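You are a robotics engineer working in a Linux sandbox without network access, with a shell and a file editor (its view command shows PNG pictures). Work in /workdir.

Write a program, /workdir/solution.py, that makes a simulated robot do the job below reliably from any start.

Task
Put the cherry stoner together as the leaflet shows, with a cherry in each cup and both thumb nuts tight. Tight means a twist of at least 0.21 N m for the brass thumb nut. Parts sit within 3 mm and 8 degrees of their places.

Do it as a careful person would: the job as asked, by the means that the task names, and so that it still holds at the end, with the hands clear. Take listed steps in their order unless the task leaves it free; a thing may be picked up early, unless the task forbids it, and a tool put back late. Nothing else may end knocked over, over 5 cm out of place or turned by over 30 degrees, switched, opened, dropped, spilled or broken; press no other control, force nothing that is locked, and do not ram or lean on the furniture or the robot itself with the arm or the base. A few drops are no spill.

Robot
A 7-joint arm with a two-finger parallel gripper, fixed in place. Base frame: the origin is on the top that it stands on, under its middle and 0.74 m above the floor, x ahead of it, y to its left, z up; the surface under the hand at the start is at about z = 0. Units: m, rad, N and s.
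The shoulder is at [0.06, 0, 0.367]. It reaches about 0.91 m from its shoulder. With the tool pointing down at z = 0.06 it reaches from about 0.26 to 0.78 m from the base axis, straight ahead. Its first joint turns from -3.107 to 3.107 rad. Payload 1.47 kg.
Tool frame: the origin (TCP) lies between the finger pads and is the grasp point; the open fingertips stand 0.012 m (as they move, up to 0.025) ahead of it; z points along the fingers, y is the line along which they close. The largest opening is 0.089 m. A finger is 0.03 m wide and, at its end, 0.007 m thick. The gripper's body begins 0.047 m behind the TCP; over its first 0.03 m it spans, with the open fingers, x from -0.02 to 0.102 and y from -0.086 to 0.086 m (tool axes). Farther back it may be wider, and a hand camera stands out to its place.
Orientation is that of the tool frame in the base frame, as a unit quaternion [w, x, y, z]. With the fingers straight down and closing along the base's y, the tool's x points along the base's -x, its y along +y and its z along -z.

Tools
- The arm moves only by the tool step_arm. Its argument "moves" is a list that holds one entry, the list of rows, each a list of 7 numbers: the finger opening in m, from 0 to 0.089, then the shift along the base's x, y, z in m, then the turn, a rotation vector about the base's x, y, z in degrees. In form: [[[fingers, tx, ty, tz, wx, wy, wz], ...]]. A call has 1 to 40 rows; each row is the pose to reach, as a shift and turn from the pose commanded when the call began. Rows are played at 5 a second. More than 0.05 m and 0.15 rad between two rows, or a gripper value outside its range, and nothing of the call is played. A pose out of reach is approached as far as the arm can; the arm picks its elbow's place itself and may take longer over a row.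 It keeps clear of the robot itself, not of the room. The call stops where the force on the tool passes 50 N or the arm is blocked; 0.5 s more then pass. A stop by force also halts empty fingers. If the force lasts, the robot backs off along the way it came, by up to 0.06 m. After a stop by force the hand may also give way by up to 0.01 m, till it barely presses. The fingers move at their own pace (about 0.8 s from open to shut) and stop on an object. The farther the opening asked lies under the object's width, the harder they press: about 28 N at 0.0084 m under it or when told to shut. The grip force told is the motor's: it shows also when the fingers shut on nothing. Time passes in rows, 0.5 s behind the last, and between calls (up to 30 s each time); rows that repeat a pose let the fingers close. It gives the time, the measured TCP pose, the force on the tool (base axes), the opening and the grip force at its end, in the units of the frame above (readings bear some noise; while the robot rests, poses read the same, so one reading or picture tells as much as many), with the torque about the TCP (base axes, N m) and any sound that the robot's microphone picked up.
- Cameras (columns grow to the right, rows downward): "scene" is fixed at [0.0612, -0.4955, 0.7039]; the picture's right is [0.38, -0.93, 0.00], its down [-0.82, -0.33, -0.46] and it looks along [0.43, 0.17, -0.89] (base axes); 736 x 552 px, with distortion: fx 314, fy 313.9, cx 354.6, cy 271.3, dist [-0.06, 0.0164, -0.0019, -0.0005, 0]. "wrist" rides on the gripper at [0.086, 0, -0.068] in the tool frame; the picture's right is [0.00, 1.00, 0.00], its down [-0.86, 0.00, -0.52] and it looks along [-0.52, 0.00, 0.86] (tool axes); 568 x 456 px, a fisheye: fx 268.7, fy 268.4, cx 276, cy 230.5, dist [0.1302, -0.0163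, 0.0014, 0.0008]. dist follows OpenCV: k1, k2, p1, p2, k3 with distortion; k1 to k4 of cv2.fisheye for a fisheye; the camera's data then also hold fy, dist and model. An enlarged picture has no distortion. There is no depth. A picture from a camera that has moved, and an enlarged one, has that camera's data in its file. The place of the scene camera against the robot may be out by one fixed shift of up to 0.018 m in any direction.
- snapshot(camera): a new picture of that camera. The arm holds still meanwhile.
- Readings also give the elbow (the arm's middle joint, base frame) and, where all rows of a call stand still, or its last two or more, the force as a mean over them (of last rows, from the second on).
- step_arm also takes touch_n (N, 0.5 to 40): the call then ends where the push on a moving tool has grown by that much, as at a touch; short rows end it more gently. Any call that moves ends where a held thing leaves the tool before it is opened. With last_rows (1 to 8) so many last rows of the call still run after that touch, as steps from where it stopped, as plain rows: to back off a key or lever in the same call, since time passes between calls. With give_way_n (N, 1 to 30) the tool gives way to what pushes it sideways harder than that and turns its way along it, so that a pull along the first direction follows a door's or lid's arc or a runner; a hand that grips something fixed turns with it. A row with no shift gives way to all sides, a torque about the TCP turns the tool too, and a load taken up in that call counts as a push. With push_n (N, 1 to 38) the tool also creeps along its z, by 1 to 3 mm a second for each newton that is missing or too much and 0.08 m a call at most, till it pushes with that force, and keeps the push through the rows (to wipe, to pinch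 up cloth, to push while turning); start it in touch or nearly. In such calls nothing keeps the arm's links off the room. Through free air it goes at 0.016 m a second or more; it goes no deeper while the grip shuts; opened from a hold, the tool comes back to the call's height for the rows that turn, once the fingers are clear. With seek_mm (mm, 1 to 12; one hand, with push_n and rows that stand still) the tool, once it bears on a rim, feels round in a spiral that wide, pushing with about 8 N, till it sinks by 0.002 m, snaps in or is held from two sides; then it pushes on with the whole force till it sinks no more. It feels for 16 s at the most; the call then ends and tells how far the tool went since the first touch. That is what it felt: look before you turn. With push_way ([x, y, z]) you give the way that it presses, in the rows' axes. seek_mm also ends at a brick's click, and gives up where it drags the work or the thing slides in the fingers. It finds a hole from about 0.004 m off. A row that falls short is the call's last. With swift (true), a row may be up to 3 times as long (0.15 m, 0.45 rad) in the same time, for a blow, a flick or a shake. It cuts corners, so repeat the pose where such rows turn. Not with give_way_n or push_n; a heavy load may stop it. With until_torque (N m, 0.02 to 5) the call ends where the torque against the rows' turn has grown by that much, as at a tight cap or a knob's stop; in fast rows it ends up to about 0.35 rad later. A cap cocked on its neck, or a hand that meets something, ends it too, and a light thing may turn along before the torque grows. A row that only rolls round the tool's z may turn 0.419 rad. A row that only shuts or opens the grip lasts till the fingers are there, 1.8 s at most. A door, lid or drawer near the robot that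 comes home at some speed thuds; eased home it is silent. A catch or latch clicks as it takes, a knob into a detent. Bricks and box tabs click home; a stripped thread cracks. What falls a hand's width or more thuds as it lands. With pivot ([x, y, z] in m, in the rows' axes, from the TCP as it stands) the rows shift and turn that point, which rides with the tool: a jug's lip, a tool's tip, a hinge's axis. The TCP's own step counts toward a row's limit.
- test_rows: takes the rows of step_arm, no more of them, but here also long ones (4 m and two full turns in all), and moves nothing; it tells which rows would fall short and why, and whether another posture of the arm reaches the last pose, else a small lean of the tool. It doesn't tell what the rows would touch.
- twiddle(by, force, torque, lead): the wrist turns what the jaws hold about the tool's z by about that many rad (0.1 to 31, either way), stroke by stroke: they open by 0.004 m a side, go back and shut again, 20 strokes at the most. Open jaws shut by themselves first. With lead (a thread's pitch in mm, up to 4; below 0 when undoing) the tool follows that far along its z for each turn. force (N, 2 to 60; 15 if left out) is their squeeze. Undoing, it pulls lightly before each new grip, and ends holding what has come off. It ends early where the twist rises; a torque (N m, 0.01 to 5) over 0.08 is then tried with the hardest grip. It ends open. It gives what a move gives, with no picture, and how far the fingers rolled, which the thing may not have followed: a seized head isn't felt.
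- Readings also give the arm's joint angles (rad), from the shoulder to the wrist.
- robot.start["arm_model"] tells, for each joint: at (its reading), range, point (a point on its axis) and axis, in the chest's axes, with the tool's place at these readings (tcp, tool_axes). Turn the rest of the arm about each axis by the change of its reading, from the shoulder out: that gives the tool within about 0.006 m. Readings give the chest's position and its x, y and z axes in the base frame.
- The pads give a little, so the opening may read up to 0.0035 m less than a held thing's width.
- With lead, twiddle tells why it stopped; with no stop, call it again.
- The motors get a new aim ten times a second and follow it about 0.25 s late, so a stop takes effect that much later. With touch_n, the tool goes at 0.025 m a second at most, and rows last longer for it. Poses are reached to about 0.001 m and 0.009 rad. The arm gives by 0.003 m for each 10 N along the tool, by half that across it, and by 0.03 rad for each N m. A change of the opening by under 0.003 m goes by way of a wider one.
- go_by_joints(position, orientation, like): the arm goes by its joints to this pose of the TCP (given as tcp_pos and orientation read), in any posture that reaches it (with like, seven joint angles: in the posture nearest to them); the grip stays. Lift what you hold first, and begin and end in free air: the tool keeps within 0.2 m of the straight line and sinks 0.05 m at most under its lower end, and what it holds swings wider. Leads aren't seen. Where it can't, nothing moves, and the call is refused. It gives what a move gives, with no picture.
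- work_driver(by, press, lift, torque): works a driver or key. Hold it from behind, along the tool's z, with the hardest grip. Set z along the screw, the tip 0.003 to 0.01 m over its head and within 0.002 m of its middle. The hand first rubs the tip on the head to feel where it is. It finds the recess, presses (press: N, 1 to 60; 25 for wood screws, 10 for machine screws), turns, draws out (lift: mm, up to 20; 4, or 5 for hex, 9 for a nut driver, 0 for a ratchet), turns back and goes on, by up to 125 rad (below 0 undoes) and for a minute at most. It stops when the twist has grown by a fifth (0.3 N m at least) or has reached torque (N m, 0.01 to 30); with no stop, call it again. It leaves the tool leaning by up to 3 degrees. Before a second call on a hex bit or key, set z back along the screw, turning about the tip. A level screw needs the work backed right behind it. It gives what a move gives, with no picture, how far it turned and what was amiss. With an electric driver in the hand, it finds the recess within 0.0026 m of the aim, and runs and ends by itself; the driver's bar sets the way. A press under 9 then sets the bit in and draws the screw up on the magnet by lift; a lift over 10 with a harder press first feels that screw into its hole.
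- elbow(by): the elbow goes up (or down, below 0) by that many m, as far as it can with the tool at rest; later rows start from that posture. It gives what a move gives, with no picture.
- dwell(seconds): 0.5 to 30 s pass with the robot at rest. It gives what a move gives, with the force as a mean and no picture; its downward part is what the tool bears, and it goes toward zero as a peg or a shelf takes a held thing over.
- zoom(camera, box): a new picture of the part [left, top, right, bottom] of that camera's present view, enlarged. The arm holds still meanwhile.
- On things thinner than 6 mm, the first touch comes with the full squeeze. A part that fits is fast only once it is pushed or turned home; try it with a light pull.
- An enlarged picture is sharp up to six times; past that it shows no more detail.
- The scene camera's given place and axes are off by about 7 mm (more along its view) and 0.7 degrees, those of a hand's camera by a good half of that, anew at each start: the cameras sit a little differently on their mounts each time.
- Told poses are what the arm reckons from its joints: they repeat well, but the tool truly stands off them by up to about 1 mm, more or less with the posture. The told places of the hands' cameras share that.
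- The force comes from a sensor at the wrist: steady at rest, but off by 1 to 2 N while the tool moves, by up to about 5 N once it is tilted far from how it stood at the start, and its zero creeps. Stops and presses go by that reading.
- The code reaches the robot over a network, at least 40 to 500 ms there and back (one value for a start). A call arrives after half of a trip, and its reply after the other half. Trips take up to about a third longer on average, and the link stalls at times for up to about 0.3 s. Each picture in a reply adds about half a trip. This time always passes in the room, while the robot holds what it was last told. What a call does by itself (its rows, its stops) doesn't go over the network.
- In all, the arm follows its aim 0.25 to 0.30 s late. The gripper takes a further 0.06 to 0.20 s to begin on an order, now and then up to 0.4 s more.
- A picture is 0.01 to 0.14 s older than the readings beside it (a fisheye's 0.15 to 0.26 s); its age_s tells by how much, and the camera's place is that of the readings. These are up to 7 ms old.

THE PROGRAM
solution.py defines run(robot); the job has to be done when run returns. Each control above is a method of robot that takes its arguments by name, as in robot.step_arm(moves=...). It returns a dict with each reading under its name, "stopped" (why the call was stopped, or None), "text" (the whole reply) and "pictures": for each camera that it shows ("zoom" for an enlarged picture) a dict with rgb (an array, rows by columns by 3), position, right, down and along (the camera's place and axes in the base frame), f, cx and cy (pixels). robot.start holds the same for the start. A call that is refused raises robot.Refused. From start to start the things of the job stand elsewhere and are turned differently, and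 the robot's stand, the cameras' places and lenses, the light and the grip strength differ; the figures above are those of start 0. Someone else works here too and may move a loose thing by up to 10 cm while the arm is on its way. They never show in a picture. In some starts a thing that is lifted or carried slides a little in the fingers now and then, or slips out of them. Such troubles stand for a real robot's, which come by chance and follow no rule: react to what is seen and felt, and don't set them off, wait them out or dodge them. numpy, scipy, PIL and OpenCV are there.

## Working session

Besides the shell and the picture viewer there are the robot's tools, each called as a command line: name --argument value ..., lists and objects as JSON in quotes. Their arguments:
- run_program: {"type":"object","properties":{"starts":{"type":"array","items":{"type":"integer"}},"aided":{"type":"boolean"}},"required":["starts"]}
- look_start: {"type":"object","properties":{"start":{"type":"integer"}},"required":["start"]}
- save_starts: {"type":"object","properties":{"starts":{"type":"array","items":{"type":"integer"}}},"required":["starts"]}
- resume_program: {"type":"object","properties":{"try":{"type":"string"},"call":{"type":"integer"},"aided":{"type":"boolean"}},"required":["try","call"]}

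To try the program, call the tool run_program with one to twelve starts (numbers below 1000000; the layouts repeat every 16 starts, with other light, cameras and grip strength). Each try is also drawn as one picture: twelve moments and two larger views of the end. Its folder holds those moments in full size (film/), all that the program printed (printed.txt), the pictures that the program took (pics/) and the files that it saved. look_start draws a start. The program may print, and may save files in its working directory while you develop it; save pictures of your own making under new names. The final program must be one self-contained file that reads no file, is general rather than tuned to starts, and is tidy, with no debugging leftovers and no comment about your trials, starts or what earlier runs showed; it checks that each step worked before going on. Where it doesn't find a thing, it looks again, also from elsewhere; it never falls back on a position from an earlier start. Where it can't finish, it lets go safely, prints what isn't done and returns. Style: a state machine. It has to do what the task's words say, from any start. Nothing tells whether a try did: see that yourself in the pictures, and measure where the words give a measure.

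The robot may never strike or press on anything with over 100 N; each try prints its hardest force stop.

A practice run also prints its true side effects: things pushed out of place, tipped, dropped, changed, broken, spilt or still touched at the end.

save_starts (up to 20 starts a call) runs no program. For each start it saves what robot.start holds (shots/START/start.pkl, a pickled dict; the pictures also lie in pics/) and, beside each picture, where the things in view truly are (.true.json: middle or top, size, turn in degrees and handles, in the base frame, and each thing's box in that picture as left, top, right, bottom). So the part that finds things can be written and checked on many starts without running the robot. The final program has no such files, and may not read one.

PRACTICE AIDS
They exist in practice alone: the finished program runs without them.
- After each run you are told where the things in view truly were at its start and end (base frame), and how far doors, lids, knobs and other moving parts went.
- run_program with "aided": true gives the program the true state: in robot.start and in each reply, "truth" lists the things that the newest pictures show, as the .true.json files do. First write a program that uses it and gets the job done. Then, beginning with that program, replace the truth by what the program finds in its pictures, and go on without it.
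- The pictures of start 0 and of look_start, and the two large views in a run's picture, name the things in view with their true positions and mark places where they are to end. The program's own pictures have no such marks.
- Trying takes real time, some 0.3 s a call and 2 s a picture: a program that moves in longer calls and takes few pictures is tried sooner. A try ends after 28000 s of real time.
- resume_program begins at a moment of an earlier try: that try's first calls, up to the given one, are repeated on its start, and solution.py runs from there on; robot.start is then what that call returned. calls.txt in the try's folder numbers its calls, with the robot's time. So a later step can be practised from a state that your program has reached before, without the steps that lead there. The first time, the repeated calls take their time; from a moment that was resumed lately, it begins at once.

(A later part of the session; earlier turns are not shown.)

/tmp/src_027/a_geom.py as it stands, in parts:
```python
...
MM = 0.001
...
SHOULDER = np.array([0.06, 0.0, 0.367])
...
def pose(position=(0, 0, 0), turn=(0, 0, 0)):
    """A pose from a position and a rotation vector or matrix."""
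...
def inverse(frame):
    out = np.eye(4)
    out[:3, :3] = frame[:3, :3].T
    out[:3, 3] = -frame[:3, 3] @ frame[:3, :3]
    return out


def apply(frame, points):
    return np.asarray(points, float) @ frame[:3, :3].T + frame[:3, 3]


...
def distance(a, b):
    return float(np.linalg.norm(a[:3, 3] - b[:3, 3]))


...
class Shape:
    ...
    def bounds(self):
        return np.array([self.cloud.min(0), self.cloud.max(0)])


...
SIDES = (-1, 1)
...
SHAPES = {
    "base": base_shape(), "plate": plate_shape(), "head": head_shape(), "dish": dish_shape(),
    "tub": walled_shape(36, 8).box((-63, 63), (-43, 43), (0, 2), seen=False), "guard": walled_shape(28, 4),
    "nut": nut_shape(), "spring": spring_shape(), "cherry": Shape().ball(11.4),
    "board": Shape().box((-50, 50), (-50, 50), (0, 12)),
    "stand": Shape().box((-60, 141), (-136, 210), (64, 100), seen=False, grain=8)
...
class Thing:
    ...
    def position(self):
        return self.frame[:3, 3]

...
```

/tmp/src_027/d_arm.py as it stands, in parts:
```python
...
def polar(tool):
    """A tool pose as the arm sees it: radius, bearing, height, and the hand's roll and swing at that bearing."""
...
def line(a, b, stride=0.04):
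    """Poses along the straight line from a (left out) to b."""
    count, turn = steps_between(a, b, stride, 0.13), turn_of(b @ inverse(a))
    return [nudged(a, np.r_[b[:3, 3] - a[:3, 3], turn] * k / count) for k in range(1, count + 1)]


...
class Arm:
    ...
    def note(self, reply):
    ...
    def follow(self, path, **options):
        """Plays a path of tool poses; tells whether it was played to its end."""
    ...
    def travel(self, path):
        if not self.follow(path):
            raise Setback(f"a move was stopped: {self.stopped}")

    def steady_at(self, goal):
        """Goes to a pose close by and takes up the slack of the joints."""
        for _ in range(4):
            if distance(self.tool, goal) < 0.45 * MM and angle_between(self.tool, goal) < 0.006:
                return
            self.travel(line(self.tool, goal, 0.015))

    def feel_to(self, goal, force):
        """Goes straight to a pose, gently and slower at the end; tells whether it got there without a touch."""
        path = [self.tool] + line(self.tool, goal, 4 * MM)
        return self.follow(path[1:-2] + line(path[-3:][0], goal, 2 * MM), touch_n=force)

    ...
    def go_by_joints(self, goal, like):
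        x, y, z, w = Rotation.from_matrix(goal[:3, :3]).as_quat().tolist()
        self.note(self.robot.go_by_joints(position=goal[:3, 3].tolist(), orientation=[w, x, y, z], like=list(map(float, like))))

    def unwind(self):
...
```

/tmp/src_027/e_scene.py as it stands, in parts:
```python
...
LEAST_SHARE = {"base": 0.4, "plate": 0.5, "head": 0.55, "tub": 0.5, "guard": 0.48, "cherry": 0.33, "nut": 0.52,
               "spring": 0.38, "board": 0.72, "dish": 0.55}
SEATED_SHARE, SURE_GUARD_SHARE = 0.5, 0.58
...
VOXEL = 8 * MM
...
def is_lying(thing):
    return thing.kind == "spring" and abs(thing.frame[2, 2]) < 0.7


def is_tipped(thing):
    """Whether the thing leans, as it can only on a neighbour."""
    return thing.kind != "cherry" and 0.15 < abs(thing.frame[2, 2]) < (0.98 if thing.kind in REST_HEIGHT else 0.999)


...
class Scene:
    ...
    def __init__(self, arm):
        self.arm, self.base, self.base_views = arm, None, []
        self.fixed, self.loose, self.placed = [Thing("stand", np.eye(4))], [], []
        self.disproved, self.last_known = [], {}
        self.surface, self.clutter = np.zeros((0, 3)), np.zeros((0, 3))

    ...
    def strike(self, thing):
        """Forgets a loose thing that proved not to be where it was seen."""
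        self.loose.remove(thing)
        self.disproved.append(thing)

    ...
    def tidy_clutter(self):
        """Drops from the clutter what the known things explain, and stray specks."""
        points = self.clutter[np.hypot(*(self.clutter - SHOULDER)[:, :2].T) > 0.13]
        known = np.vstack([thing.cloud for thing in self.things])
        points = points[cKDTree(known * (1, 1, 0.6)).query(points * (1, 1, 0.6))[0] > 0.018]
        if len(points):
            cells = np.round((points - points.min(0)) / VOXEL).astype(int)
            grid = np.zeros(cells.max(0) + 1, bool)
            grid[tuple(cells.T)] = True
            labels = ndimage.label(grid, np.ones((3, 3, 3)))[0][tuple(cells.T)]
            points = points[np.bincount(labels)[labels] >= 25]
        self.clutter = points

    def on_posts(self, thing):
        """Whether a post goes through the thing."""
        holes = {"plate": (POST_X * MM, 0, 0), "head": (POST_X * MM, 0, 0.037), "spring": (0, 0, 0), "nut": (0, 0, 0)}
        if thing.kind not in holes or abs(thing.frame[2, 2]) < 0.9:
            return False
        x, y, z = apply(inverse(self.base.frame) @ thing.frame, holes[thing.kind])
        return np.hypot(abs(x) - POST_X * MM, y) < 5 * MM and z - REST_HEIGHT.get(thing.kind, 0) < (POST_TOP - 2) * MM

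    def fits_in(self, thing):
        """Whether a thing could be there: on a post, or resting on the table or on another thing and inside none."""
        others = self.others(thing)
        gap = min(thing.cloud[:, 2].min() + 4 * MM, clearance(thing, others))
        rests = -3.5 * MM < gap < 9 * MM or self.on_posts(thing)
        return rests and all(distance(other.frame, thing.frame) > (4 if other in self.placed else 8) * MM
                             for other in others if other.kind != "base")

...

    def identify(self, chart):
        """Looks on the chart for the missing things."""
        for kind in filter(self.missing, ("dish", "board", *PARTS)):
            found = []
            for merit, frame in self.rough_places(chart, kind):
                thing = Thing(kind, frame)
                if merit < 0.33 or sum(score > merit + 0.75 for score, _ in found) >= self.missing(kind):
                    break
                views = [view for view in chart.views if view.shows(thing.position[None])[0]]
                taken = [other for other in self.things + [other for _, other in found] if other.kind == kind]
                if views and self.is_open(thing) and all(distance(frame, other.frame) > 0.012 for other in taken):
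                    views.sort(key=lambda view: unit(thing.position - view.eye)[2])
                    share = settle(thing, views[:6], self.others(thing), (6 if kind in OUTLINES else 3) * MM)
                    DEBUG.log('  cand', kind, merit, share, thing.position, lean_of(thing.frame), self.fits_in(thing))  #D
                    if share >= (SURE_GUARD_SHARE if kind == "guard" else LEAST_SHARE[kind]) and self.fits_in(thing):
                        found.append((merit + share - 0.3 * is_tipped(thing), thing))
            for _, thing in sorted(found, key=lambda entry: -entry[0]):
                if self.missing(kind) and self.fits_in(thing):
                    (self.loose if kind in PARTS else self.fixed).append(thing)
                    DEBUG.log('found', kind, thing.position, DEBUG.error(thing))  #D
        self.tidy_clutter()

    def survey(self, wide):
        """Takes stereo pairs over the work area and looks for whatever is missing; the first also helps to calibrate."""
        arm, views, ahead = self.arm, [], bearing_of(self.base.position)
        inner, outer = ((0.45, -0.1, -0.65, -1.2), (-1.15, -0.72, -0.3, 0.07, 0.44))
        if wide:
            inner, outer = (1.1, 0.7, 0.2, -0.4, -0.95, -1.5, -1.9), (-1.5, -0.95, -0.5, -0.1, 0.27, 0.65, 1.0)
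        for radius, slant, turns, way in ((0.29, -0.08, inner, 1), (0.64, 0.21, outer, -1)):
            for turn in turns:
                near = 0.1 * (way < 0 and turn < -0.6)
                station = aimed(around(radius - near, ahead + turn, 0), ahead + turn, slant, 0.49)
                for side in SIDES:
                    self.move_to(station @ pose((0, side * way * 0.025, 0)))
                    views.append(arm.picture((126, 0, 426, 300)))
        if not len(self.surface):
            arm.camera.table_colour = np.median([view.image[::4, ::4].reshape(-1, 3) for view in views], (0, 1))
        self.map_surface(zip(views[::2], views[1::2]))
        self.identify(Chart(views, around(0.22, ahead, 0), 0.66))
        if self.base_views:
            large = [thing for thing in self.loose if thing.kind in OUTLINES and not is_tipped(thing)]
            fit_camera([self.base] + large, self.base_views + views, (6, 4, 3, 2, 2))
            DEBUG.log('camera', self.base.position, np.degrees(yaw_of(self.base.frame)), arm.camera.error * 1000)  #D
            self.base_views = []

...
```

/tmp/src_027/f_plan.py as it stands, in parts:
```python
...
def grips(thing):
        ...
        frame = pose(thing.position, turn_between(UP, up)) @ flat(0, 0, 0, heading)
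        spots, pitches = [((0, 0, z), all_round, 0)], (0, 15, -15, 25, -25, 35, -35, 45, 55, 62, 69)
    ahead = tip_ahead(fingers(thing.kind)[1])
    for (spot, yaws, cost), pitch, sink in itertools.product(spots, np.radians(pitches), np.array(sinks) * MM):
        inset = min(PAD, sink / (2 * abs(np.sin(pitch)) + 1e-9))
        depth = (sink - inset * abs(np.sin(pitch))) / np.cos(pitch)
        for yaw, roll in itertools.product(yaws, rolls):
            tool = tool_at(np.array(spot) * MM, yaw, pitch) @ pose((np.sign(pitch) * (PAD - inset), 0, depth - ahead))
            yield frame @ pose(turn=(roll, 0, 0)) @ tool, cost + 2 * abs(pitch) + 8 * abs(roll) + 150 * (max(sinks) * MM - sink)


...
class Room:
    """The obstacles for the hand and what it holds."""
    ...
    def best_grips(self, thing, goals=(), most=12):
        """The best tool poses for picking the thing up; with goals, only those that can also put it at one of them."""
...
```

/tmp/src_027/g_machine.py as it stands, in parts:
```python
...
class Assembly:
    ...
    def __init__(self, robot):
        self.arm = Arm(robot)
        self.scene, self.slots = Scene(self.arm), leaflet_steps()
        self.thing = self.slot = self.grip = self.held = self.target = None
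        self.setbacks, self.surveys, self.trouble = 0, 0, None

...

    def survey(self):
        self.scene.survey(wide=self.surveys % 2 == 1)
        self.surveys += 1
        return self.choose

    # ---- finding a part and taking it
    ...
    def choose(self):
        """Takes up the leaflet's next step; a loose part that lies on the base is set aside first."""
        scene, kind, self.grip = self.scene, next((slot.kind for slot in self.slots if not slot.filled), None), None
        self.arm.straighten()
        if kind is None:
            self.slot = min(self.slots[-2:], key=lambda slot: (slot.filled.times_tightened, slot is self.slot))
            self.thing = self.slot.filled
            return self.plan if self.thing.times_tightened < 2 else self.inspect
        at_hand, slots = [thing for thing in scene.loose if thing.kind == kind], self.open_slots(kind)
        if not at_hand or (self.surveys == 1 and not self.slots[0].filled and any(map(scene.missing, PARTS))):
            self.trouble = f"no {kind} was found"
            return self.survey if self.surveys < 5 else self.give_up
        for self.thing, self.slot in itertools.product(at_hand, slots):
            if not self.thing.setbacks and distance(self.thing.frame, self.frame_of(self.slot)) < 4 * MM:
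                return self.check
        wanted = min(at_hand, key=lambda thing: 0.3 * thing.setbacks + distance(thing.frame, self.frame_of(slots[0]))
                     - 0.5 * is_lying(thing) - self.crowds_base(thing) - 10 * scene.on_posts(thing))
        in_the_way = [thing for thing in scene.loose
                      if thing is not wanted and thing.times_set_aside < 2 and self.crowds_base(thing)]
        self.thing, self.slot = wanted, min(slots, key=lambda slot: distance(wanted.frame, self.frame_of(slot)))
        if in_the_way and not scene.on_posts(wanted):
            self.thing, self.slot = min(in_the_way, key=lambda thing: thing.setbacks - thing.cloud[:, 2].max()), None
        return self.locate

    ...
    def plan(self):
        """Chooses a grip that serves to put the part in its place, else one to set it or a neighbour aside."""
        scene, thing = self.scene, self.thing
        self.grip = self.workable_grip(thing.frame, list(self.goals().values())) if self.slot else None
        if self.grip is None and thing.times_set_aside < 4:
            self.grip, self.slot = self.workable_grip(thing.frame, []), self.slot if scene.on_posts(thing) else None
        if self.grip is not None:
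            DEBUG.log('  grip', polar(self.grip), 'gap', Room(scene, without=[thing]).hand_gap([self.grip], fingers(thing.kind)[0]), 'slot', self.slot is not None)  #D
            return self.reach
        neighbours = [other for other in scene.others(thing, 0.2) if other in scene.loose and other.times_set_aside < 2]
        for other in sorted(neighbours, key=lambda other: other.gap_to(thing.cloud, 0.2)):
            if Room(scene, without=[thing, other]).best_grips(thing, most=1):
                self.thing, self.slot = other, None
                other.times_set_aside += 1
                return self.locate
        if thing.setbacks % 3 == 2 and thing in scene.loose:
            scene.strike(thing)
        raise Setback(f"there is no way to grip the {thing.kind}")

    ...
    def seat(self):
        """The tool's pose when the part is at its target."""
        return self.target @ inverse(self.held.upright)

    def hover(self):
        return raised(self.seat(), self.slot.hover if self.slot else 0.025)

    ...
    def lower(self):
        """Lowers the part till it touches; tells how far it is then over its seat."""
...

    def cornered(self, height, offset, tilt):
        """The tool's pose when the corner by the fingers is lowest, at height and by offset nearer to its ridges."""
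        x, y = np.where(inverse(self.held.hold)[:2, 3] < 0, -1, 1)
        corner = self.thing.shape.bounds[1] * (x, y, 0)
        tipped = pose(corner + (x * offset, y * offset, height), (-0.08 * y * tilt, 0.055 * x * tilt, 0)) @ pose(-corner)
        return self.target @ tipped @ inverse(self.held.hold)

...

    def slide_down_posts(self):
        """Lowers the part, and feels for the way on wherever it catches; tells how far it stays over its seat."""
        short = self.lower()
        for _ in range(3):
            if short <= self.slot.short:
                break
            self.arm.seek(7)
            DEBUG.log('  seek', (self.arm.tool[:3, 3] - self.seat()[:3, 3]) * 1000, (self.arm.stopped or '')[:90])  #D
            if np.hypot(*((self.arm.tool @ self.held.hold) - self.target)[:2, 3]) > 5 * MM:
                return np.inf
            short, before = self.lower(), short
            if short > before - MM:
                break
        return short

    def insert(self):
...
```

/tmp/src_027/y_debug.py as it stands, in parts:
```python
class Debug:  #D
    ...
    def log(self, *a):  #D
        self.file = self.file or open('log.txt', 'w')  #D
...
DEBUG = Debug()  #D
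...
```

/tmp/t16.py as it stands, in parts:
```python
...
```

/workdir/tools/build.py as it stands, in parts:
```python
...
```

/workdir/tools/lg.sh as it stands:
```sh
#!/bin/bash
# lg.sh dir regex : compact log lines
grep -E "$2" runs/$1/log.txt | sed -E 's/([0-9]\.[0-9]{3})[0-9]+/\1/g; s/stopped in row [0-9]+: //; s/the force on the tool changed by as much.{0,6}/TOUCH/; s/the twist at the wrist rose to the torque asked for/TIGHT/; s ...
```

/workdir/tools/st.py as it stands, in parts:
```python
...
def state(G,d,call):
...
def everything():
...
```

```bash
cd /workdir && tools/lg.sh 027_start97 '.' 170 | awk -F'[][s]' '$2>215 && $2<285' | head -30; grep -n "" runs/027_start97/trace.txt | awk -F'[: ]' '$2>=165 && $2<=180' | cut -c1-250; python /tmp/t16.py 'runs/027_start*' | tail -30; grep -h "  shut" runs/027_start*/log.txt | awk '$4>17 && $4<20 && $5>19 && $5<25 {print $4,$5,$6}' | sort -k3 -n | awk '{printf "%s/%.1f/%s ", $1,$2,$3}'
```

```text
[218s v38] tipped [-1.526,-0.225,3.188] [0.1,0.5,-1.1] [-0.07,0.04,0.0] 
[220s v38] lowered [-0.425,0.077,-0.410] [-0.4,0.3,0.2] [-0.04,-0.05,0.0] TOUCH
[220s v38] > release tub True call 171
[223s v38] > check tub True call 173
[229s v40] level [0.85,0.62]
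[229s v40] free 0.854 0.872 [-0.098,-0.271,-0.278] 0.567
[229s v40] sits tub True 0.854 [-0.348,-0.187,-0.0] 0.0 ERR[-0.3,-0.6,-0.0] lean 0.0/0 yaw 0.1
[229s v40] > choose tub True call 180
[229s v40] > locate plate True call 180
[236s v42] fit plate [0.83] [0.620,0.081,0.0] ERR[-0.1,-0.3,0.0] lean 0.0/0 yaw -0.2
[236s v42] > plan plate True call 186
[236s v42] grip [0.566,0.144,0.031,-1.142,-0.0,-0.0] gap 0.008 slot True
[236s v42] > reach plate True call 187
[240s v43] confirm 0.898 [-0.221,0.467,0.0] ERR[-0.4,0.2,0.0] lean 0.0/0 yaw -0.1
[244s v43] SETBACK reach plate the hand met something on its way to the plate [0.621,0.082,0.049] 
[244s v43] > recover plate True call 191
[248s v43] > choose plate True call 193
[248s v43] > locate plate True call 193
[256s v45] fit plate [0.11,0.73,0.27,0.13,0.1,0.18,0.07] [0.575,0.031,0.0] ERR[0.1,0.0,0.0] lean 0.0/0 yaw -0.4
[256s v45] > plan plate True call 199
[256s v45] grip [0.516,0.060,0.031,-1.062,0.0,-0.0] gap 0.008 slot True
[256s v45] > reach plate True call 200
[261s v46] confirm 0.874 [0.399,0.532,0.0] ERR[0.5,0.5,0.0] lean 0.0/0 yaw -0.3
[266s v47] confirm 0.899 [0.360,0.025,0.0] ERR[0.8,0.6,0.0] lean 0.0/0 yaw -0.2
[270s v47] > grasp plate True call 210
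[272s v47] shut 0.0 22.9 28.3
[273s v48] confirm 0.910 [0.171,0.329,0.0] ERR[1.0,0.9,0.0] lean 0.0/0 yaw 0.1
[273s v48] > lift plate True call 213
[277s v48] > carry plate True call 215
[277s v48] seat [0.392,0.301,0.077,-1.087,0.005,0.003] slot True top 0.197
165:165 step_arm 1 [0.0,-0.8,0.6,0.3,0.1,0.3,-0.0]  -> 211s [403.2,147.2,69.2] F[0.3,0.6,-0.6] T[-0.08,0.07,-0.02] gap 2.9 24.9N  
166:166 step_arm 1 [0.0,0.9,-0.1,-0.3,0.1,0.3,-0.0]  -> 211s [404.0,147.5,68.4] F[0.1,0.4,-0.5] T[-0.05,0.03,0.0] gap 2.9 24.6N  
167:167 step_arm 1 [0.0,0.1,-0.4,0.5,0.2,-0.3,0.0]  -> 212s [404.3,146.7,69.3] F[0.4,0.5,-0.7] T[-0.09,0.08,-0.01] gap 2.9 25.0N  
168:168 step_arm 1 [0.0,-0.2,0.4,-0.4,-0.2,0.2,-0.0]  -> 213s [404.2,146.8,68.8] F[0.6,0.4,-0.4] T[-0.07,0.12,-0.02] gap 2.9 25.4N  
169:169 step_arm 5 [0.0,-0.1,0.3,-11.4,0.0,-0.4,-0.0] {'touch_n': 4} -> 215s [404.1,148.0,56.9] F[0.0,0.7,-0.6] T[-0.1,0.02,-0.01] gap 2.9 25.2N  
170:170 step_arm 14 [0.0,-0.1,-1.6,-3.9,0.9,5.5,-0.0] {'touch_n': 12} -> 218s [403.0,146.2,52.7] F[0.1,0.5,-1.1] T[-0.07,0.04,0.0] gap 2.9 25.6N  
171:171 step_arm 3 [0.0,0.0,0.0,-5.2,0.0,0.0,-0.0] {'touch_n': 4} -> 220s [404.1,146.5,49.1] F[-0.4,0.3,0.2] T[-0.04,-0.05,0.0] gap 2.9 25.3N stopped in row 3: the force on the tool changed by as much as was asked; the commanded pose now lies on the 
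172:172 step_arm 3 [12.0,0.0,0.0,0.0,0.0,0.0,0.0]  -> 221s [404.1,146.5,49.1] F[-0.1,0.5,0.2] T[-0.1,-0.02,0.0] gap 12.1 0.1N  
173:173 step_arm 4 [12.0,0.0,0.0,30.0,0.0,0.0,0.0]  -> 223s [403.3,146.0,79.6] F[0.2,0.6,0.1] T[-0.1,0.04,0.0] gap 12.1 0.0N  
174:174 step_arm 1 [12.0,0.0,0.0,15.0,0.0,-0.0,-0.0]  -> 224s [403.1,145.9,93.7] F[0.2,0.6,0.0] T[-0.11,0.03,0.0] gap 12.1 0.1N  
175:175 step_arm 5 [12.0,-43.6,52.0,174.6,3.8,-5.4,-27.9]  -> 225s [359.7,197.8,269.0] F[0.0,0.7,0.1] T[-0.13,0.03,-0.01] gap 12.1 0.1N  
176:176 dwell   {'seconds': 0.5} -> 226s [360.1,197.8,268.6] F[0.4,0.7,0.0] T[-0.12,0.05,0.0] gap 12.1 0.0N  
177:177 zoom   {'camera': 'wrist','box': [271,52,447,227]}
178:178 step_arm 6 [12.0,58.8,-190.8,-0.2,-0.2,-0.1,0.1]  -> 228s [418.9,6.6,267.8] F[0.2,0.5,-0.2] T[-0.09,0.02,-0.02] gap 12.1 0.1N  
179:179 dwell   {'seconds': 0.5} -> 229s [419.0,7.2,267.8] F[0.4,0.4,0.0] T[-0.07,0.06,0.0] gap 12.1 0.0N  
180:180 zoom   {'camera': 'wrist','box': [98,47,276,225]}
100 |fit [-0.4 -1.   0. ] sd [0.4 0.4] |confirm [-0.2 -0.7  0. ] sd [0.5 0.4] |hold [ 0.1 -0.4  0.1] sd [0.4 0.3] |sits [-0.1 -1.   0. ] sd [0.3 0.4] share 0.745
101 |fit [-0.3 -0.6  0. ] sd [0.2 0.4] |confirm [-0.1 -0.1  0. ] sd [0.4 0.4] |hold [-0.1 -0.1  0.1] sd [0.3 0.3] |sits [-0.1 -0.6  0. ] sd [0.3 0.3] share 0.72
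103 |fit [-0.6  0.   0. ] sd [0.3 0.3] |confirm [-0.5  0.   0. ] sd [0.5 0.5] |hold [-0.2  0.   0.3] sd [0.5 0.5] |sits [-0.3 -0.3  0. ] sd [0.4 0.4] share 0.67
105 |fit [-0.2 -0.2  0. ] sd [0.3 0.3] |confirm [ 0.  -0.1  0. ] sd [0.4 0.4] |hold [ 0.2 -0.2 -0.1] sd [0.5 0.3] |sits [-0.2 -0.2  0. ] sd [0.5 0.3] share 0.77
106 |fit [-0.5 -0.3  0. ] sd [0.4 0.5] |confirm [-0.4 -0.2  0. ] sd [0.5 0.5] |hold [-0.7  0.  -0.2] sd [0.8 0.3] |sits [-0.4 -0.4  0. ] sd [0.5 0.3] share 0.715
107 |fit [ 0.1 -0.7  0. ] sd [0.5 0.4] |confirm [ 0.1 -0.4  0. ] sd [0.5 0.4] |hold [ 0.3 -0.6  0.2] sd [0.6 0.4] |sits [ 0.1 -0.6  0. ] sd [0.3 0.4] share 0.69
108 |fit [ 0.  -0.9  0. ] sd [0.6 0.4] |confirm [ 0.3 -0.5  0. ] sd [0.7 0.6] |hold [ 0.6 -0.4  0.1] sd [0.4 0.5] |sits [ 0.2 -0.7  0. ] sd [0.5 0.3] share 0.745
109 |fit [-0.8 -0.5  0. ] sd [0.7 0.5] |confirm [-0.4 -0.4  0. ] sd [0.6 0.5] |hold [-0.4 -0.2  0.2] sd [1.  0.4] |sits [-0.4 -0.7  0. ] sd [0.6 0.3] share 0.61
110 |fit [ 0.  -0.7  0. ] sd [0.4 0.4] |confirm [ 0.  -0.4  0. ] sd [0.4 0.3] |hold [ 0.2 -0.4 -0. ] sd [0.5 0.3] |sits [ 0.  -0.8  0. ] sd [0.3 0.4] share 0.71
t96 |fit [-0.5 -0.3 -0.1] sd [0.3 0.3] |confirm [-0.2 -0.1  0. ] sd [0.4 0.4] |hold [-0.2 -0.   0.2] sd [0.3 0.4] |sits [-0.5 -0.2 -0.1] sd [0.4 0.3] share 0.735
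t97 |fit [-0.4 -0.2  0. ] sd [0.5 0.3] |confirm [-0.2  0.3  0. ] sd [0.5 0.4] |hold [-0.4 -0.  -0.2] sd [0.5 0.6] |sits [-0.2 -0.2  0. ] sd [0.3 0.4] share 0.72
t98 |fit [-0.2  0.1  0. ] sd [0.4 0.3] |confirm [-0.1  0.1  0. ] sd [0.4 0.5] |hold [-0.4  0.   0.1] sd [0.3 0.3] |sits [-0.2 -0.2  0. ] sd [0.4 0.4] share 0.765
19.8/20.2/0.8 19.8/21.1/1.8 19.8/21.7/1.8 19.8/21.7/1.9 19.8/21.6/2.1 19.8/21.6/2.4 19.8/21.2/2.6 19.8/21.6/2.6 19.8/21.6/2.6 19.8/21.6/2.7 19.8/21.6/2.8 19.8/21.6/2.8 19.8/22.0/2.8 19.8/21.6/2.9 19.8/21.6/2.9 19.8/21.7/2.9 19.8/21.8/2.9 19.8/22.0/2.9 19.8/22.0/2.9 19.8/21.6/3.0 19.8/21.6/3.0 19.8/21.1/3.1 19.8/21.6/3.2 19.8/21.7/3.2 19.8/21.7/3.2 19.8/21.1/3.3 19.8/21.6/3.3 19.8/21.6/3.3 19.8/21.7/3.3 19.8/22.0/3.3 19.8/21.6/3.4 19.8/21.6/3.4 19.8/21.6/3.4 19.8/21.8/3.4 19.8/21.2/3.5 19.8/21.6/3.5 19.8/21.6/3.5 19.8/22.3/3.5 19.8/22.0/3.6 19.8/21.6/3.7 19.8/21.6/3.7 19.8/21.6/3.7 19.8/22.0/3.7 19.8/22.0/3.7 19.8/21.6/3.9 19.8/21.6/3.9 19.8/21.6/4.0 19.8/21.6/4.0 19.8/21.2/4.1 19.8/21.6/4.2 19.8/22.8/4.5 19.8/21.6/4.6 19.8/21.6/4.6 19.8/22.8/4.6 19.8/22.8/4.6 19.8/22.8/4.6 19.8/21.6/4.7 19.8/22.8/4.8 19.8/21.8/4.9 19.8/21.8/5.0 19.8/22.1/5.0 19.8/22.7/5.0 19.8/22.8/5.1 19.8/22.8/5.1 19.8/22.7/5.3 19.8/22.9/5.6 19.8/21.6/5.8 19.8/22.9/5.8 19.8/22.7/5.9 19.8/22.3/6.5 19.8/22.4/6.7 19.8/22.4/7.2 
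```

```bash
cd /workdir && python - <<'EOF'
def sub(path, old, new):
    s=open(path).read(); assert s.count(old)==1, (path, old, s.count(old)); open(path,'w').write(s.replace(old,new))
E='src/e_scene.py'; M='src/g_machine.py'; F='src/f_plan.py'; D='src/d_arm.py'
# clutter
sub(E,'''        """Drops from the clutter what the known things explain, and stray specks."""
        points = self.clutter[np.hypot(*(self.clutter - SHOULDER)[:, :2].T) > 0.13]
''','''        """Drops from the clutter the robot and the shadow of its stand, what the known things explain, and specks."""
        points, (low, high) = self.clutter, SHAPES["stand"].bounds
        beside_stand = np.maximum(low - points, points - high)[:, :2].max(1) > 2 * VOXEL
        points = points[beside_stand & (np.hypot(*(points - SHOULDER)[:, :2].T) > 0.13)]
''')
sub(E,'''    def on_posts(self, thing):''','''    def drop_clutter_at(self, thing):
        """Leaves the low clutter round a thing to the sense of touch; tells whether there was any."""
        low = (np.linalg.norm(self.clutter - thing.position, axis=1) < 0.1) & (self.clutter[:, 2] < 0.05)
        self.clutter = self.clutter[~low]
        return low.any()

    def on_posts(self, thing):''')
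sub(M,'''        if thing.setbacks % 3 == 2 and thing in scene.loose:
            scene.strike(thing)
''','''        if thing.setbacks and scene.drop_clutter_at(thing):
            return self.choose
        if thing.setbacks % 3 == 2 and thing in scene.loose:
            scene.strike(thing)
''')
# odd springs
sub(E,'''                    if share >= (SURE_GUARD_SHARE if kind == "guard" else LEAST_SHARE[kind]) and self.fits_in(thing):''','''                    if share >= self.convincing_share(thing) and self.fits_in(thing):''')
sub(E,'''    def identify(self, chart):''','''    def convincing_share(self, thing):
        """How much of a new thing's outline has to fit: more for the clear guard, and at first for an odd spring."""
        odd = thing.kind == "spring" and (is_tipped(thing) and not is_lying(thing) or thing.position[2] > 0.045)
        if odd and self.surveys < 3 and not self.on_posts(thing):
            return 0.72
        return SURE_GUARD_SHARE if thing.kind == "guard" else LEAST_SHARE[thing.kind]

    def identify(self, chart):''')
sub(E,'''        self.arm, self.base, self.base_views = arm, None, []
''','''        self.arm, self.base, self.base_views, self.surveys = arm, None, [], 0
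''')
sub(E,'''    def survey(self, wide):''','''    def survey(self):''')
sub(E,'''        if wide:
''','''        self.surveys += 1
        if self.surveys % 2 == 0:
''')
sub(M,'''        self.scene.survey(wide=self.surveys % 2 == 1)
        self.surveys += 1
''','''        self.scene.survey()
''')
sub(M,'self.setbacks, self.surveys, self.trouble = 0, 0, None','self.setbacks, self.trouble = 0, None')
sub(M,'(self.surveys == 1 and','(scene.surveys == 1 and')
sub(M,'if self.surveys < 5 else','if scene.surveys < 6 else')
# pocket
a=open(M).read(); i=a.index('    def cornered('); j=a.index('    def slide_down_posts(')
a=a[:i]+'''    def cornered(self, corner, height, offset, tilt):
        """The tool's pose when that corner of the part is lowest, at height and by offset nearer to its ridges.

        The ridge along the long wall has a gap, so the wall's other end is turned a little away from it.
        """
        x, y = corner
        pivot = self.thing.shape.bounds[1] * (x, y, 0)
        tipped = pose(pivot + (x * offset, y * offset, height), (-0.08 * y * tilt, 0.055 * x * tilt, 0.006 * x * y))
        return self.target @ tipped @ pose(-pivot) @ inverse(self.held.hold)

    def tip_into_pocket(self, attempt):
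        """Dips a corner of the gripped wall into the pocket, draws it to the ridges there and levels the part."""
        arm, dipped = self.arm, self.slot.ridge - 3 * MM
        gripped = inverse(self.held.hold)[:2, 3] / self.thing.shape.bounds[1, :2]
        corner = np.where(gripped < 0, -1, 1)
        corner[np.abs(gripped).argmin()] *= (-1) ** attempt
        cornered = functools.partial(self.cornered, corner)
        above, inside = (cornered(height, -2.5 * MM, 1) for height in (self.slot.hover - 6 * MM, dipped))
        arm.travel(line(arm.tool, above, 3 * MM))
        arm.steady_at(above)
        if not arm.feel_to(inside, 4) and distance(arm.tool, inside) > 2 * MM:
            return np.inf
        arm.follow([cornered(dipped, offset * MM, 1) for offset in (-1.5, -0.6, 0.2, 0.8, 1.3, 1.3)]
                   + [cornered(dipped, MM, tilt) for tilt in np.linspace(0.85, 0, 7)]
                   + [cornered(dipped - MM, 0.4 * MM, 0)], touch_n=12)
        DEBUG.log('  tipped', corner, (arm.tool[:3, 3] - self.seat()[:3, 3]) * 1000, arm.reply['force'], arm.reply['torque'], (arm.stopped or '')[:60])  #D
        return np.inf if arm.stopped else self.lower()

'''+a[j:]; open(M,'w').write(a)
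sub(M,'''        for _ in range(3):
            self.arm.steady_at(self.hover())
            if (self.tip_into_pocket() if''','''        for attempt in range(4 if self.slot.ridge else 3):
            self.arm.steady_at(self.hover())
            if (self.tip_into_pocket(attempt) if''')
sub(D,'''        self.note(self.robot.go_by_joints(position=goal[:3, 3].tolist(), orientation=[w, x, y, z], like=list(map(float, like))))
''','''        like = [float(angle) for angle in like]
        self.note(self.robot.go_by_joints(position=goal[:3, 3].tolist(), orientation=[w, x, y, z], like=like))
''')
sub(F,'''            yield frame @ pose(turn=(roll, 0, 0)) @ tool, cost + 2 * abs(pitch) + 8 * abs(roll) + 150 * (max(sinks) * MM - sink)
''','''            shallow = max(sinks) * MM - sink
            yield frame @ pose(turn=(roll, 0, 0)) @ tool, cost + 2 * abs(pitch) + 8 * abs(roll) + 150 * shallow
''')
EOF
python tools/build.py && python tools/names.py; grep -n "surveys" src/*.py | cut -c1-150
cat > /tmp/t28.py <<'EOF'
import sys; sys.path.insert(0,'/workdir/tools')
from st import *
G=everything(); globals().update({k:v for k,v in G.items() if not k.startswith('__')})
job=state(G,'027_start96',811); sc=job.scene; th=job.thing; n=len(sc.clutter); sc.tidy_clutter(); print(n,len(sc.clutter))
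print([polar(g).round(2) for g in Room(sc,without=[th]).best_grips(th)[:2]], sc.drop_clutter_at(th))
job=state(G,'027_start100',503)
for c in ((-1,-1),(1,-1)):
  for t in (1,0):
    f=inverse(job.target)@job.cornered(c,3*MM,MM,t)@job.held.hold
    print(c,t,(apply(f,[(x*.064,y*.044,0) for x in SIDES for y in SIDES])*1e3).round(1).tolist())
print(inverse(job.held.hold)[:2,3]/job.thing.shape.bounds[1,:2])
EOF
python /tmp/t28.py; sed -n 1,60p src/a_geom.py
```

```text
2080 lines 111852 bytes
undefined ['RESUME']
unused ['last_truth', 'persistent_id', 'persistent_load', 'rgb', 'sys', 'time', 'truth']
unknown attrs []
long lines []
src/e_scene.py:127:        self.arm, self.base, self.base_views, self.surveys = arm, None, [], 0
src/e_scene.py:224:        if odd and self.surveys < 3 and not self.on_posts(thing):
src/e_scene.py:254:        self.surveys += 1
src/e_scene.py:255:        if self.surveys % 2 == 0:
src/g_machine.py:125:        if not at_hand or (scene.surveys == 1 and not self.slots[0].filled and any(map(scene.missing, PARTS))):
src/g_machine.py:127:            return self.survey if scene.surveys < 6 else self.give_up
0811_recover.pkl
3736 3703
[array([ 0.18, -1.17,  0.03,  0.  ,  0.  ,  0.44]), array([ 0.18, -1.17,  0.03,  0.26, -0.11,  0.42])] False
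0503_insert.pkl
(-1, -1) 1 [[-65.0, -45.0, 3.0], [-65.7, 42.7, 10.0], [62.8, -44.5, 10.1], [62.1, 43.2, 17.1]]
(-1, -1) 0 [[-65.0, -45.0, 3.0], [-65.5, 43.0, 3.0], [63.0, -44.2, 3.0], [62.5, 43.8, 3.0]]
(1, -1) 1 [[-62.8, -44.5, 10.1], [-62.1, 43.2, 17.1], [65.0, -45.0, 3.0], [65.7, 42.7, 10.0]]
(1, -1) 0 [[-63.0, -44.2, 3.0], [-62.5, 43.8, 3.0], [65.0, -45.0, 3.0], [65.5, 43.0, 3.0]]
[0.01 0.97]
"""Assembles the six-cherry stoner as its leaflet shows.

The hand camera finds every part by colour and then by fitting the part's edges. Grips and paths are chosen
with a box model of the hand. A state machine takes the parts through the leaflet's steps and checks each one.
Lengths are in metres unless a name or a table says millimetres; poses are 4 x 4 matrices in the base frame.
"""
import contextlib
import functools
import itertools

import cv2
import numpy as np
from scipy import ndimage
from scipy.spatial import cKDTree
from scipy.spatial.transform import Rotation
import pickle, time, os, sys  #D

MM = 0.001
UP = np.array([0.0, 0.0, 1.0])
SHOULDER = np.array([0.06, 0.0, 0.367])


# ---------------------------------------------------------------- poses

def pose(position=(0, 0, 0), turn=(0, 0, 0)):
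    """A pose from a position and a rotation vector or matrix."""
    turn = np.asarray(turn, float)
    out = np.eye(4)
    out[:3, :3] = (Rotation.from_matrix(turn) if turn.ndim == 2 else Rotation.from_rotvec(turn)).as_matrix()
    out[:3, 3] = position
    return out


def flat(x, y, z=0.0, yaw=0.0):
    return pose((x, y, z), (0, 0, yaw))


def raised(frame, height):
    return flat(0, 0, height) @ frame


def inverse(frame):
    out = np.eye(4)
    out[:3, :3] = frame[:3, :3].T
    out[:3, 3] = -frame[:3, 3] @ frame[:3, :3]
    return out


def apply(frame, points):
    return np.asarray(points, float) @ frame[:3, :3].T + frame[:3, 3]


def turn_of(matrix):
    return Rotation.from_matrix(matrix[:3, :3]).as_rotvec()


def yaw_of(frame):
    return float(np.arctan2(frame[1, 0], frame[0, 0]))
```

```bash
cd /workdir && grep -hE "(nut|tub|guard|plate|head) .*lean [0-9.]+/([3-9][0-9]|1[0-9][0-9])" runs/02[0-7]_start*/log.txt | cut -c1-170 | head -20; echo ---; grep -l "left the tool\|slipped out" runs/02[1-7]_start*/log.txt | wc -l; grep -H "SETBACK.*\(left the tool\|slipped out\|did not come up\)" runs/02[1-7]_start*/log.txt | sed -E 's/runs\/([0-9]+_start[0-9]+)\/log.txt:/\1 /; s/a move was stopped.*\[/ left [/' | cut -c1-120
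```

```text
[81s v26] found nut [0.3734, -0.1541, 0.0103] ERR[-0.6, 0.9, -0.7] lean 31.0/36
[89s v28]   fit nut [0.89] [0.3734, -0.1543, 0.0111] ERR[-0.6, 0.7, 0.1] lean 34.4/36
[174s v35] found nut [0.4737, -0.2179, 0.0175] ERR[-2.3, 0.1, -0.5] lean 0.0/180
[183s v37]   fit nut [0.5] [0.4737, -0.2179, 0.0175] ERR[-2.3, 0.1, -0.5] lean 0.0/180
[197s v41] found nut [0.4743, -0.2173, 0.0175] ERR[-1.7, 0.7, -0.5] lean 0.0/180
[204s v43]   fit nut [0.52] [0.4748, -0.2167, 0.0175] ERR[-1.2, 1.3, -0.5] lean 0.0/180
[95s v26] found nut [0.3727, -0.1555, 0.0075] ERR[-1.3, -0.5, -3.5] lean 0.0/36
[127s v28]   fit nut [0.68] [0.3745, -0.1563, 0.0113] ERR[0.5, -1.3, 0.3] lean 38.3/36
[91s v26] found nut [0.3726, -0.1557, 0.0095] ERR[-1.4, -0.7, -1.5] lean 30.8/36
[129s v28]   fit nut [0.75] [0.3732, -0.1553, 0.0107] ERR[-0.8, -0.3, -0.3] lean 35.1/36
---
17
021_start49 [2718s v365] SETBACK put_down spring  left [0.2866, 0.2162, 0.0526]
021_start51 [922s v145] SETBACK carry spring  left [0.2594, -0.3959, 0.2088]
021_start56 [215s v39] SETBACK carry plate  left [0.5221, -0.255, 0.1866]
023_start66 [1140s v140] SETBACK carry spring  left [0.2514, -0.3201, 0.1036]
023_start66 [1616s v174] SETBACK lift nut the nut did not come up [0.003, -0.3847, 0.0605]
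023_start67 [942s v122] SETBACK carry spring  left [0.4925, -0.1154, 0.0808]
023_start69 [366s v48] SETBACK carry cherry the cherry slipped out [0.4013, -0.2442, 0.1073]
023_start69 [949s v106] SETBACK carry guard  left [0.5998, -0.1021, 0.0878]
023_start69 [1020s v115] SETBACK lift guard the guard did not come up [0.6017, -0.0956, 0.0875]
023_start69 [1180s v132] SETBACK lift spring the spring did not come up [0.3135, -0.4521, 0.1049]
023_start70 [560s v72] SETBACK carry cherry the cherry slipped out [0.4291, 0.1389, 0.1076]
023_start70 [897s v115] SETBACK carry guard  left [0.7688, 0.3031, 0.0926]
023_start70 [1233s v154] SETBACK carry head  left [0.3489, 0.3053, 0.0998]
023_start73 [444s v61] SETBACK carry cherry the cherry slipped out [0.5025, -0.154, 0.1091]
023_start73 [722s v97] SETBACK carry cherry the cherry slipped out [0.5782, -0.1543, 0.1091]
023_start74 [534s v79] SETBACK put_down cherry the cherry slipped out [0.4901, -0.1551, 0.0874]
023_start74 [685s v100] SETBACK put_down cherry the cherry slipped out [0.5255, -0.1543, 0.089]
023_start75 [541s v71] SETBACK carry cherry the cherry slipped out [0.4849, 0.2093, 0.1097]
023_start76 [342s v48] SETBACK put_down cherry the cherry slipped out [0.4025, -0.1953, 0.087]
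023_start76 [424s v59] SETBACK carry cherry the cherry slipped out [0.4011, -0.1559, 0.1083]
023_start76 [499s v70] SETBACK carry cherry the cherry slipped out [0.4394, -0.1953, 0.1088]
023_start76 [644s v90] SETBACK carry cherry the cherry slipped out [0.4728, -0.1955, 0.1129]
025_start80 [157s v31] SETBACK carry nut  left [0.4453, -0.0948, 0.1114] 
025_start81 [1427s v179] SETBACK carry guard  left [0.6413, 0.3559, 0.0912] 
025_start93 [331s v56] SETBACK carry tub the tub slipped out [0.5432, -0.1833, 0.0753] 
027_start100 [1654s v155] SETBACK carry nut  left [0.3587, -0.3902, 0.0767] 
027_start101 [220s v39] SETBACK lift plate the plate did not come up [0.5485, -0.3822, 0.0804] 
027_start106 [206s v38] SETBACK carry tub  left [0.653, -0.1713, 0.1979] 
027_start96 [185s v37] SETBACK carry tub  left [0.5402, -0.1281, 0.1964] 
```

```bash
cd /workdir && for k in nut spring cherry head plate guard tub; do echo -n "$k sits: "; grep -h "sits $k" runs/027_start*/log.txt | awk '{print $6}' | sort -n | head -8 | cut -c1-4 | tr '\n' ' '; echo -n " | fit: "; grep -h "  fit $k" runs/027_start*/log.txt | sed -E 's/.*fit [a-z]+ \[([0-9.]+).*/\1/' | sort -n | head -8 | tr '\n' ' '; echo -n " | found share: "; grep -h "cand $k" runs/027_start*/log.txt | awk '$5>0.6{print $6}' | sort -n | head -8 | cut -c1-4| tr '\n' ' '; echo; done; grep -h "twiddle" runs/027_start{97,98,107}/log.txt | cut -c1-90
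```

```text
nut sits: 0.62 0.63 0.64 0.64 0.65 0.68 0.69 0.69  | fit: 0.08 0.55 0.56 0.59 0.66 0.66 0.67 0.67  | found share: 0.63 0.67 0.73 0.73 0.74 0.74 0.74 0.76 
spring sits: 0.77 0.77 0.82 0.82 0.82 0.83 0.83 0.84  | fit: 0.05 0.26 0.42 0.43 0.51 0.57 0.59 0.59  | found share: 0.0 0.0 0.0 0.0 0.08 0.17 0.20 0.22 
cherry sits: 0.58 0.60 0.63 0.63 0.64 0.65 0.66 0.66  | fit: 0.47 0.47 0.48 0.52 0.54 0.55 0.55 0.55  | found share: 0.43 0.44 0.48 0.49 0.49 0.51 0.51 0.52 
head sits: 0.76 0.78 0.79 0.79 0.8 0.81 0.83 0.83  | fit: 0.19 0.82 0.83 0.85 0.86 0.86 0.87 0.88  | found share: 0.78 0.85 0.87 0.88 0.90 0.91 0.92 0.92 
plate sits: 0.64 0.67 0.69 0.70 0.71 0.72 0.73 0.76  | fit: 0.11 0.6 0.61 0.64 0.65 0.68 0.71 0.72  | found share: 0.62 0.65 0.69 0.70 0.70 0.71 0.73 0.76 
guard sits: 0.59 0.61 0.62 0.67 0.71 0.71 0.72 0.74  | fit: 0.11 0.7 0.71 0.72 0.75 0.76 0.77 0.78  | found share: 0.80 0.82 0.84 0.84 0.85 0.85 0.86 0.86 
tub sits: 0.77 0.80 0.80 0.82 0.84 0.84 0.85 0.86  | fit: 0.69 0.71 0.75 0.77 0.78 0.79 0.81 0.84  | found share: 0.34 0.44 0.44 0.50 0.79 0.82 0.84 0.85 
[966s v131]   twiddle 25 0.07 18.151  0.1561
[1016s v131]   twiddle 25 0.07 9.285 the torque asked for 0.1532
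[1028s v131]   twiddle -4.5 0.29 -4.503  0.1542
[1150s v139]   twiddle 25 0.29 18.5  0.1589
[1210s v139]   twiddle 25 0.29 15.708  0.1556
[1245s v139]   twiddle 25 0.29 4.957 the torque asked for 0.1536
[1323s v143]   twiddle 25 0.29 10.542 p, at about 0.25 N m 0.1547
[1349s v143]   twiddle 25 0.29 1.623 the torque asked for 0.1542
[1389s v147]   twiddle 25 0.29 0.017 the torque asked for 0.154
[1424s v151]   twiddle 25 0.29 0.175 the torque asked for 0.1546
[1105s v134]   twiddle 25 0.07 18.326  0.1573
[1174s v134]   twiddle 25 0.07 13.963 the torque asked for 0.1532
[1197s v134]   twiddle -4.5 0.29 -4.503  0.1545
[1320s v142]   twiddle 25 0.29 19.024  0.1584
[1380s v142]   twiddle 25 0.29 15.708  0.156
[1414s v142]   twiddle 25 0.29 4.067 the torque asked for 0.1551
[1479s v146]   twiddle 25 0.29 6.266 p, at about 0.26 N m 0.1549
[1496s v146]   twiddle 25 0.29 1.012 the torque asked for 0.1544
[1538s v150]   twiddle 25 0.29 0.017 the torque asked for 0.1544
[1578s v154]   twiddle 25 0.29 0.646 the torque asked for 0.1542
[1056s v134]   twiddle 25 0.07 18.326  0.1572
[1117s v134]   twiddle 25 0.07 15.708  0.1543
[1151s v134]   twiddle 25 0.07 3.194 the torque asked for 0.1533
[1174s v134]   twiddle -4.5 0.29 -4.503  0.1538
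[1352s v148]   twiddle 25 0.29 19.024  0.1585
[1414s v148]   twiddle 25 0.29 15.708  0.1551
[1449s v148]   twiddle 25 0.29 3.77 the torque asked for 0.154
[1501s v152]   twiddle 25 0.29 3.56 p, at about 0.21 N m 0.1544
[1516s v152]   twiddle 25 0.29 0.646 the torque asked for 0.1543
[1556s v156]   twiddle 25 0.29 0.017 the torque asked for 0.1534
[1592s v160]   twiddle 25 0.29 0.017 the torque asked for 0.1542
```

```bash
cd /workdir && python tools/build.py && cp solution.py /tmp/solution_028.py && cp -r src /tmp/src_028
```

```text
2080 lines 111852 bytes
```

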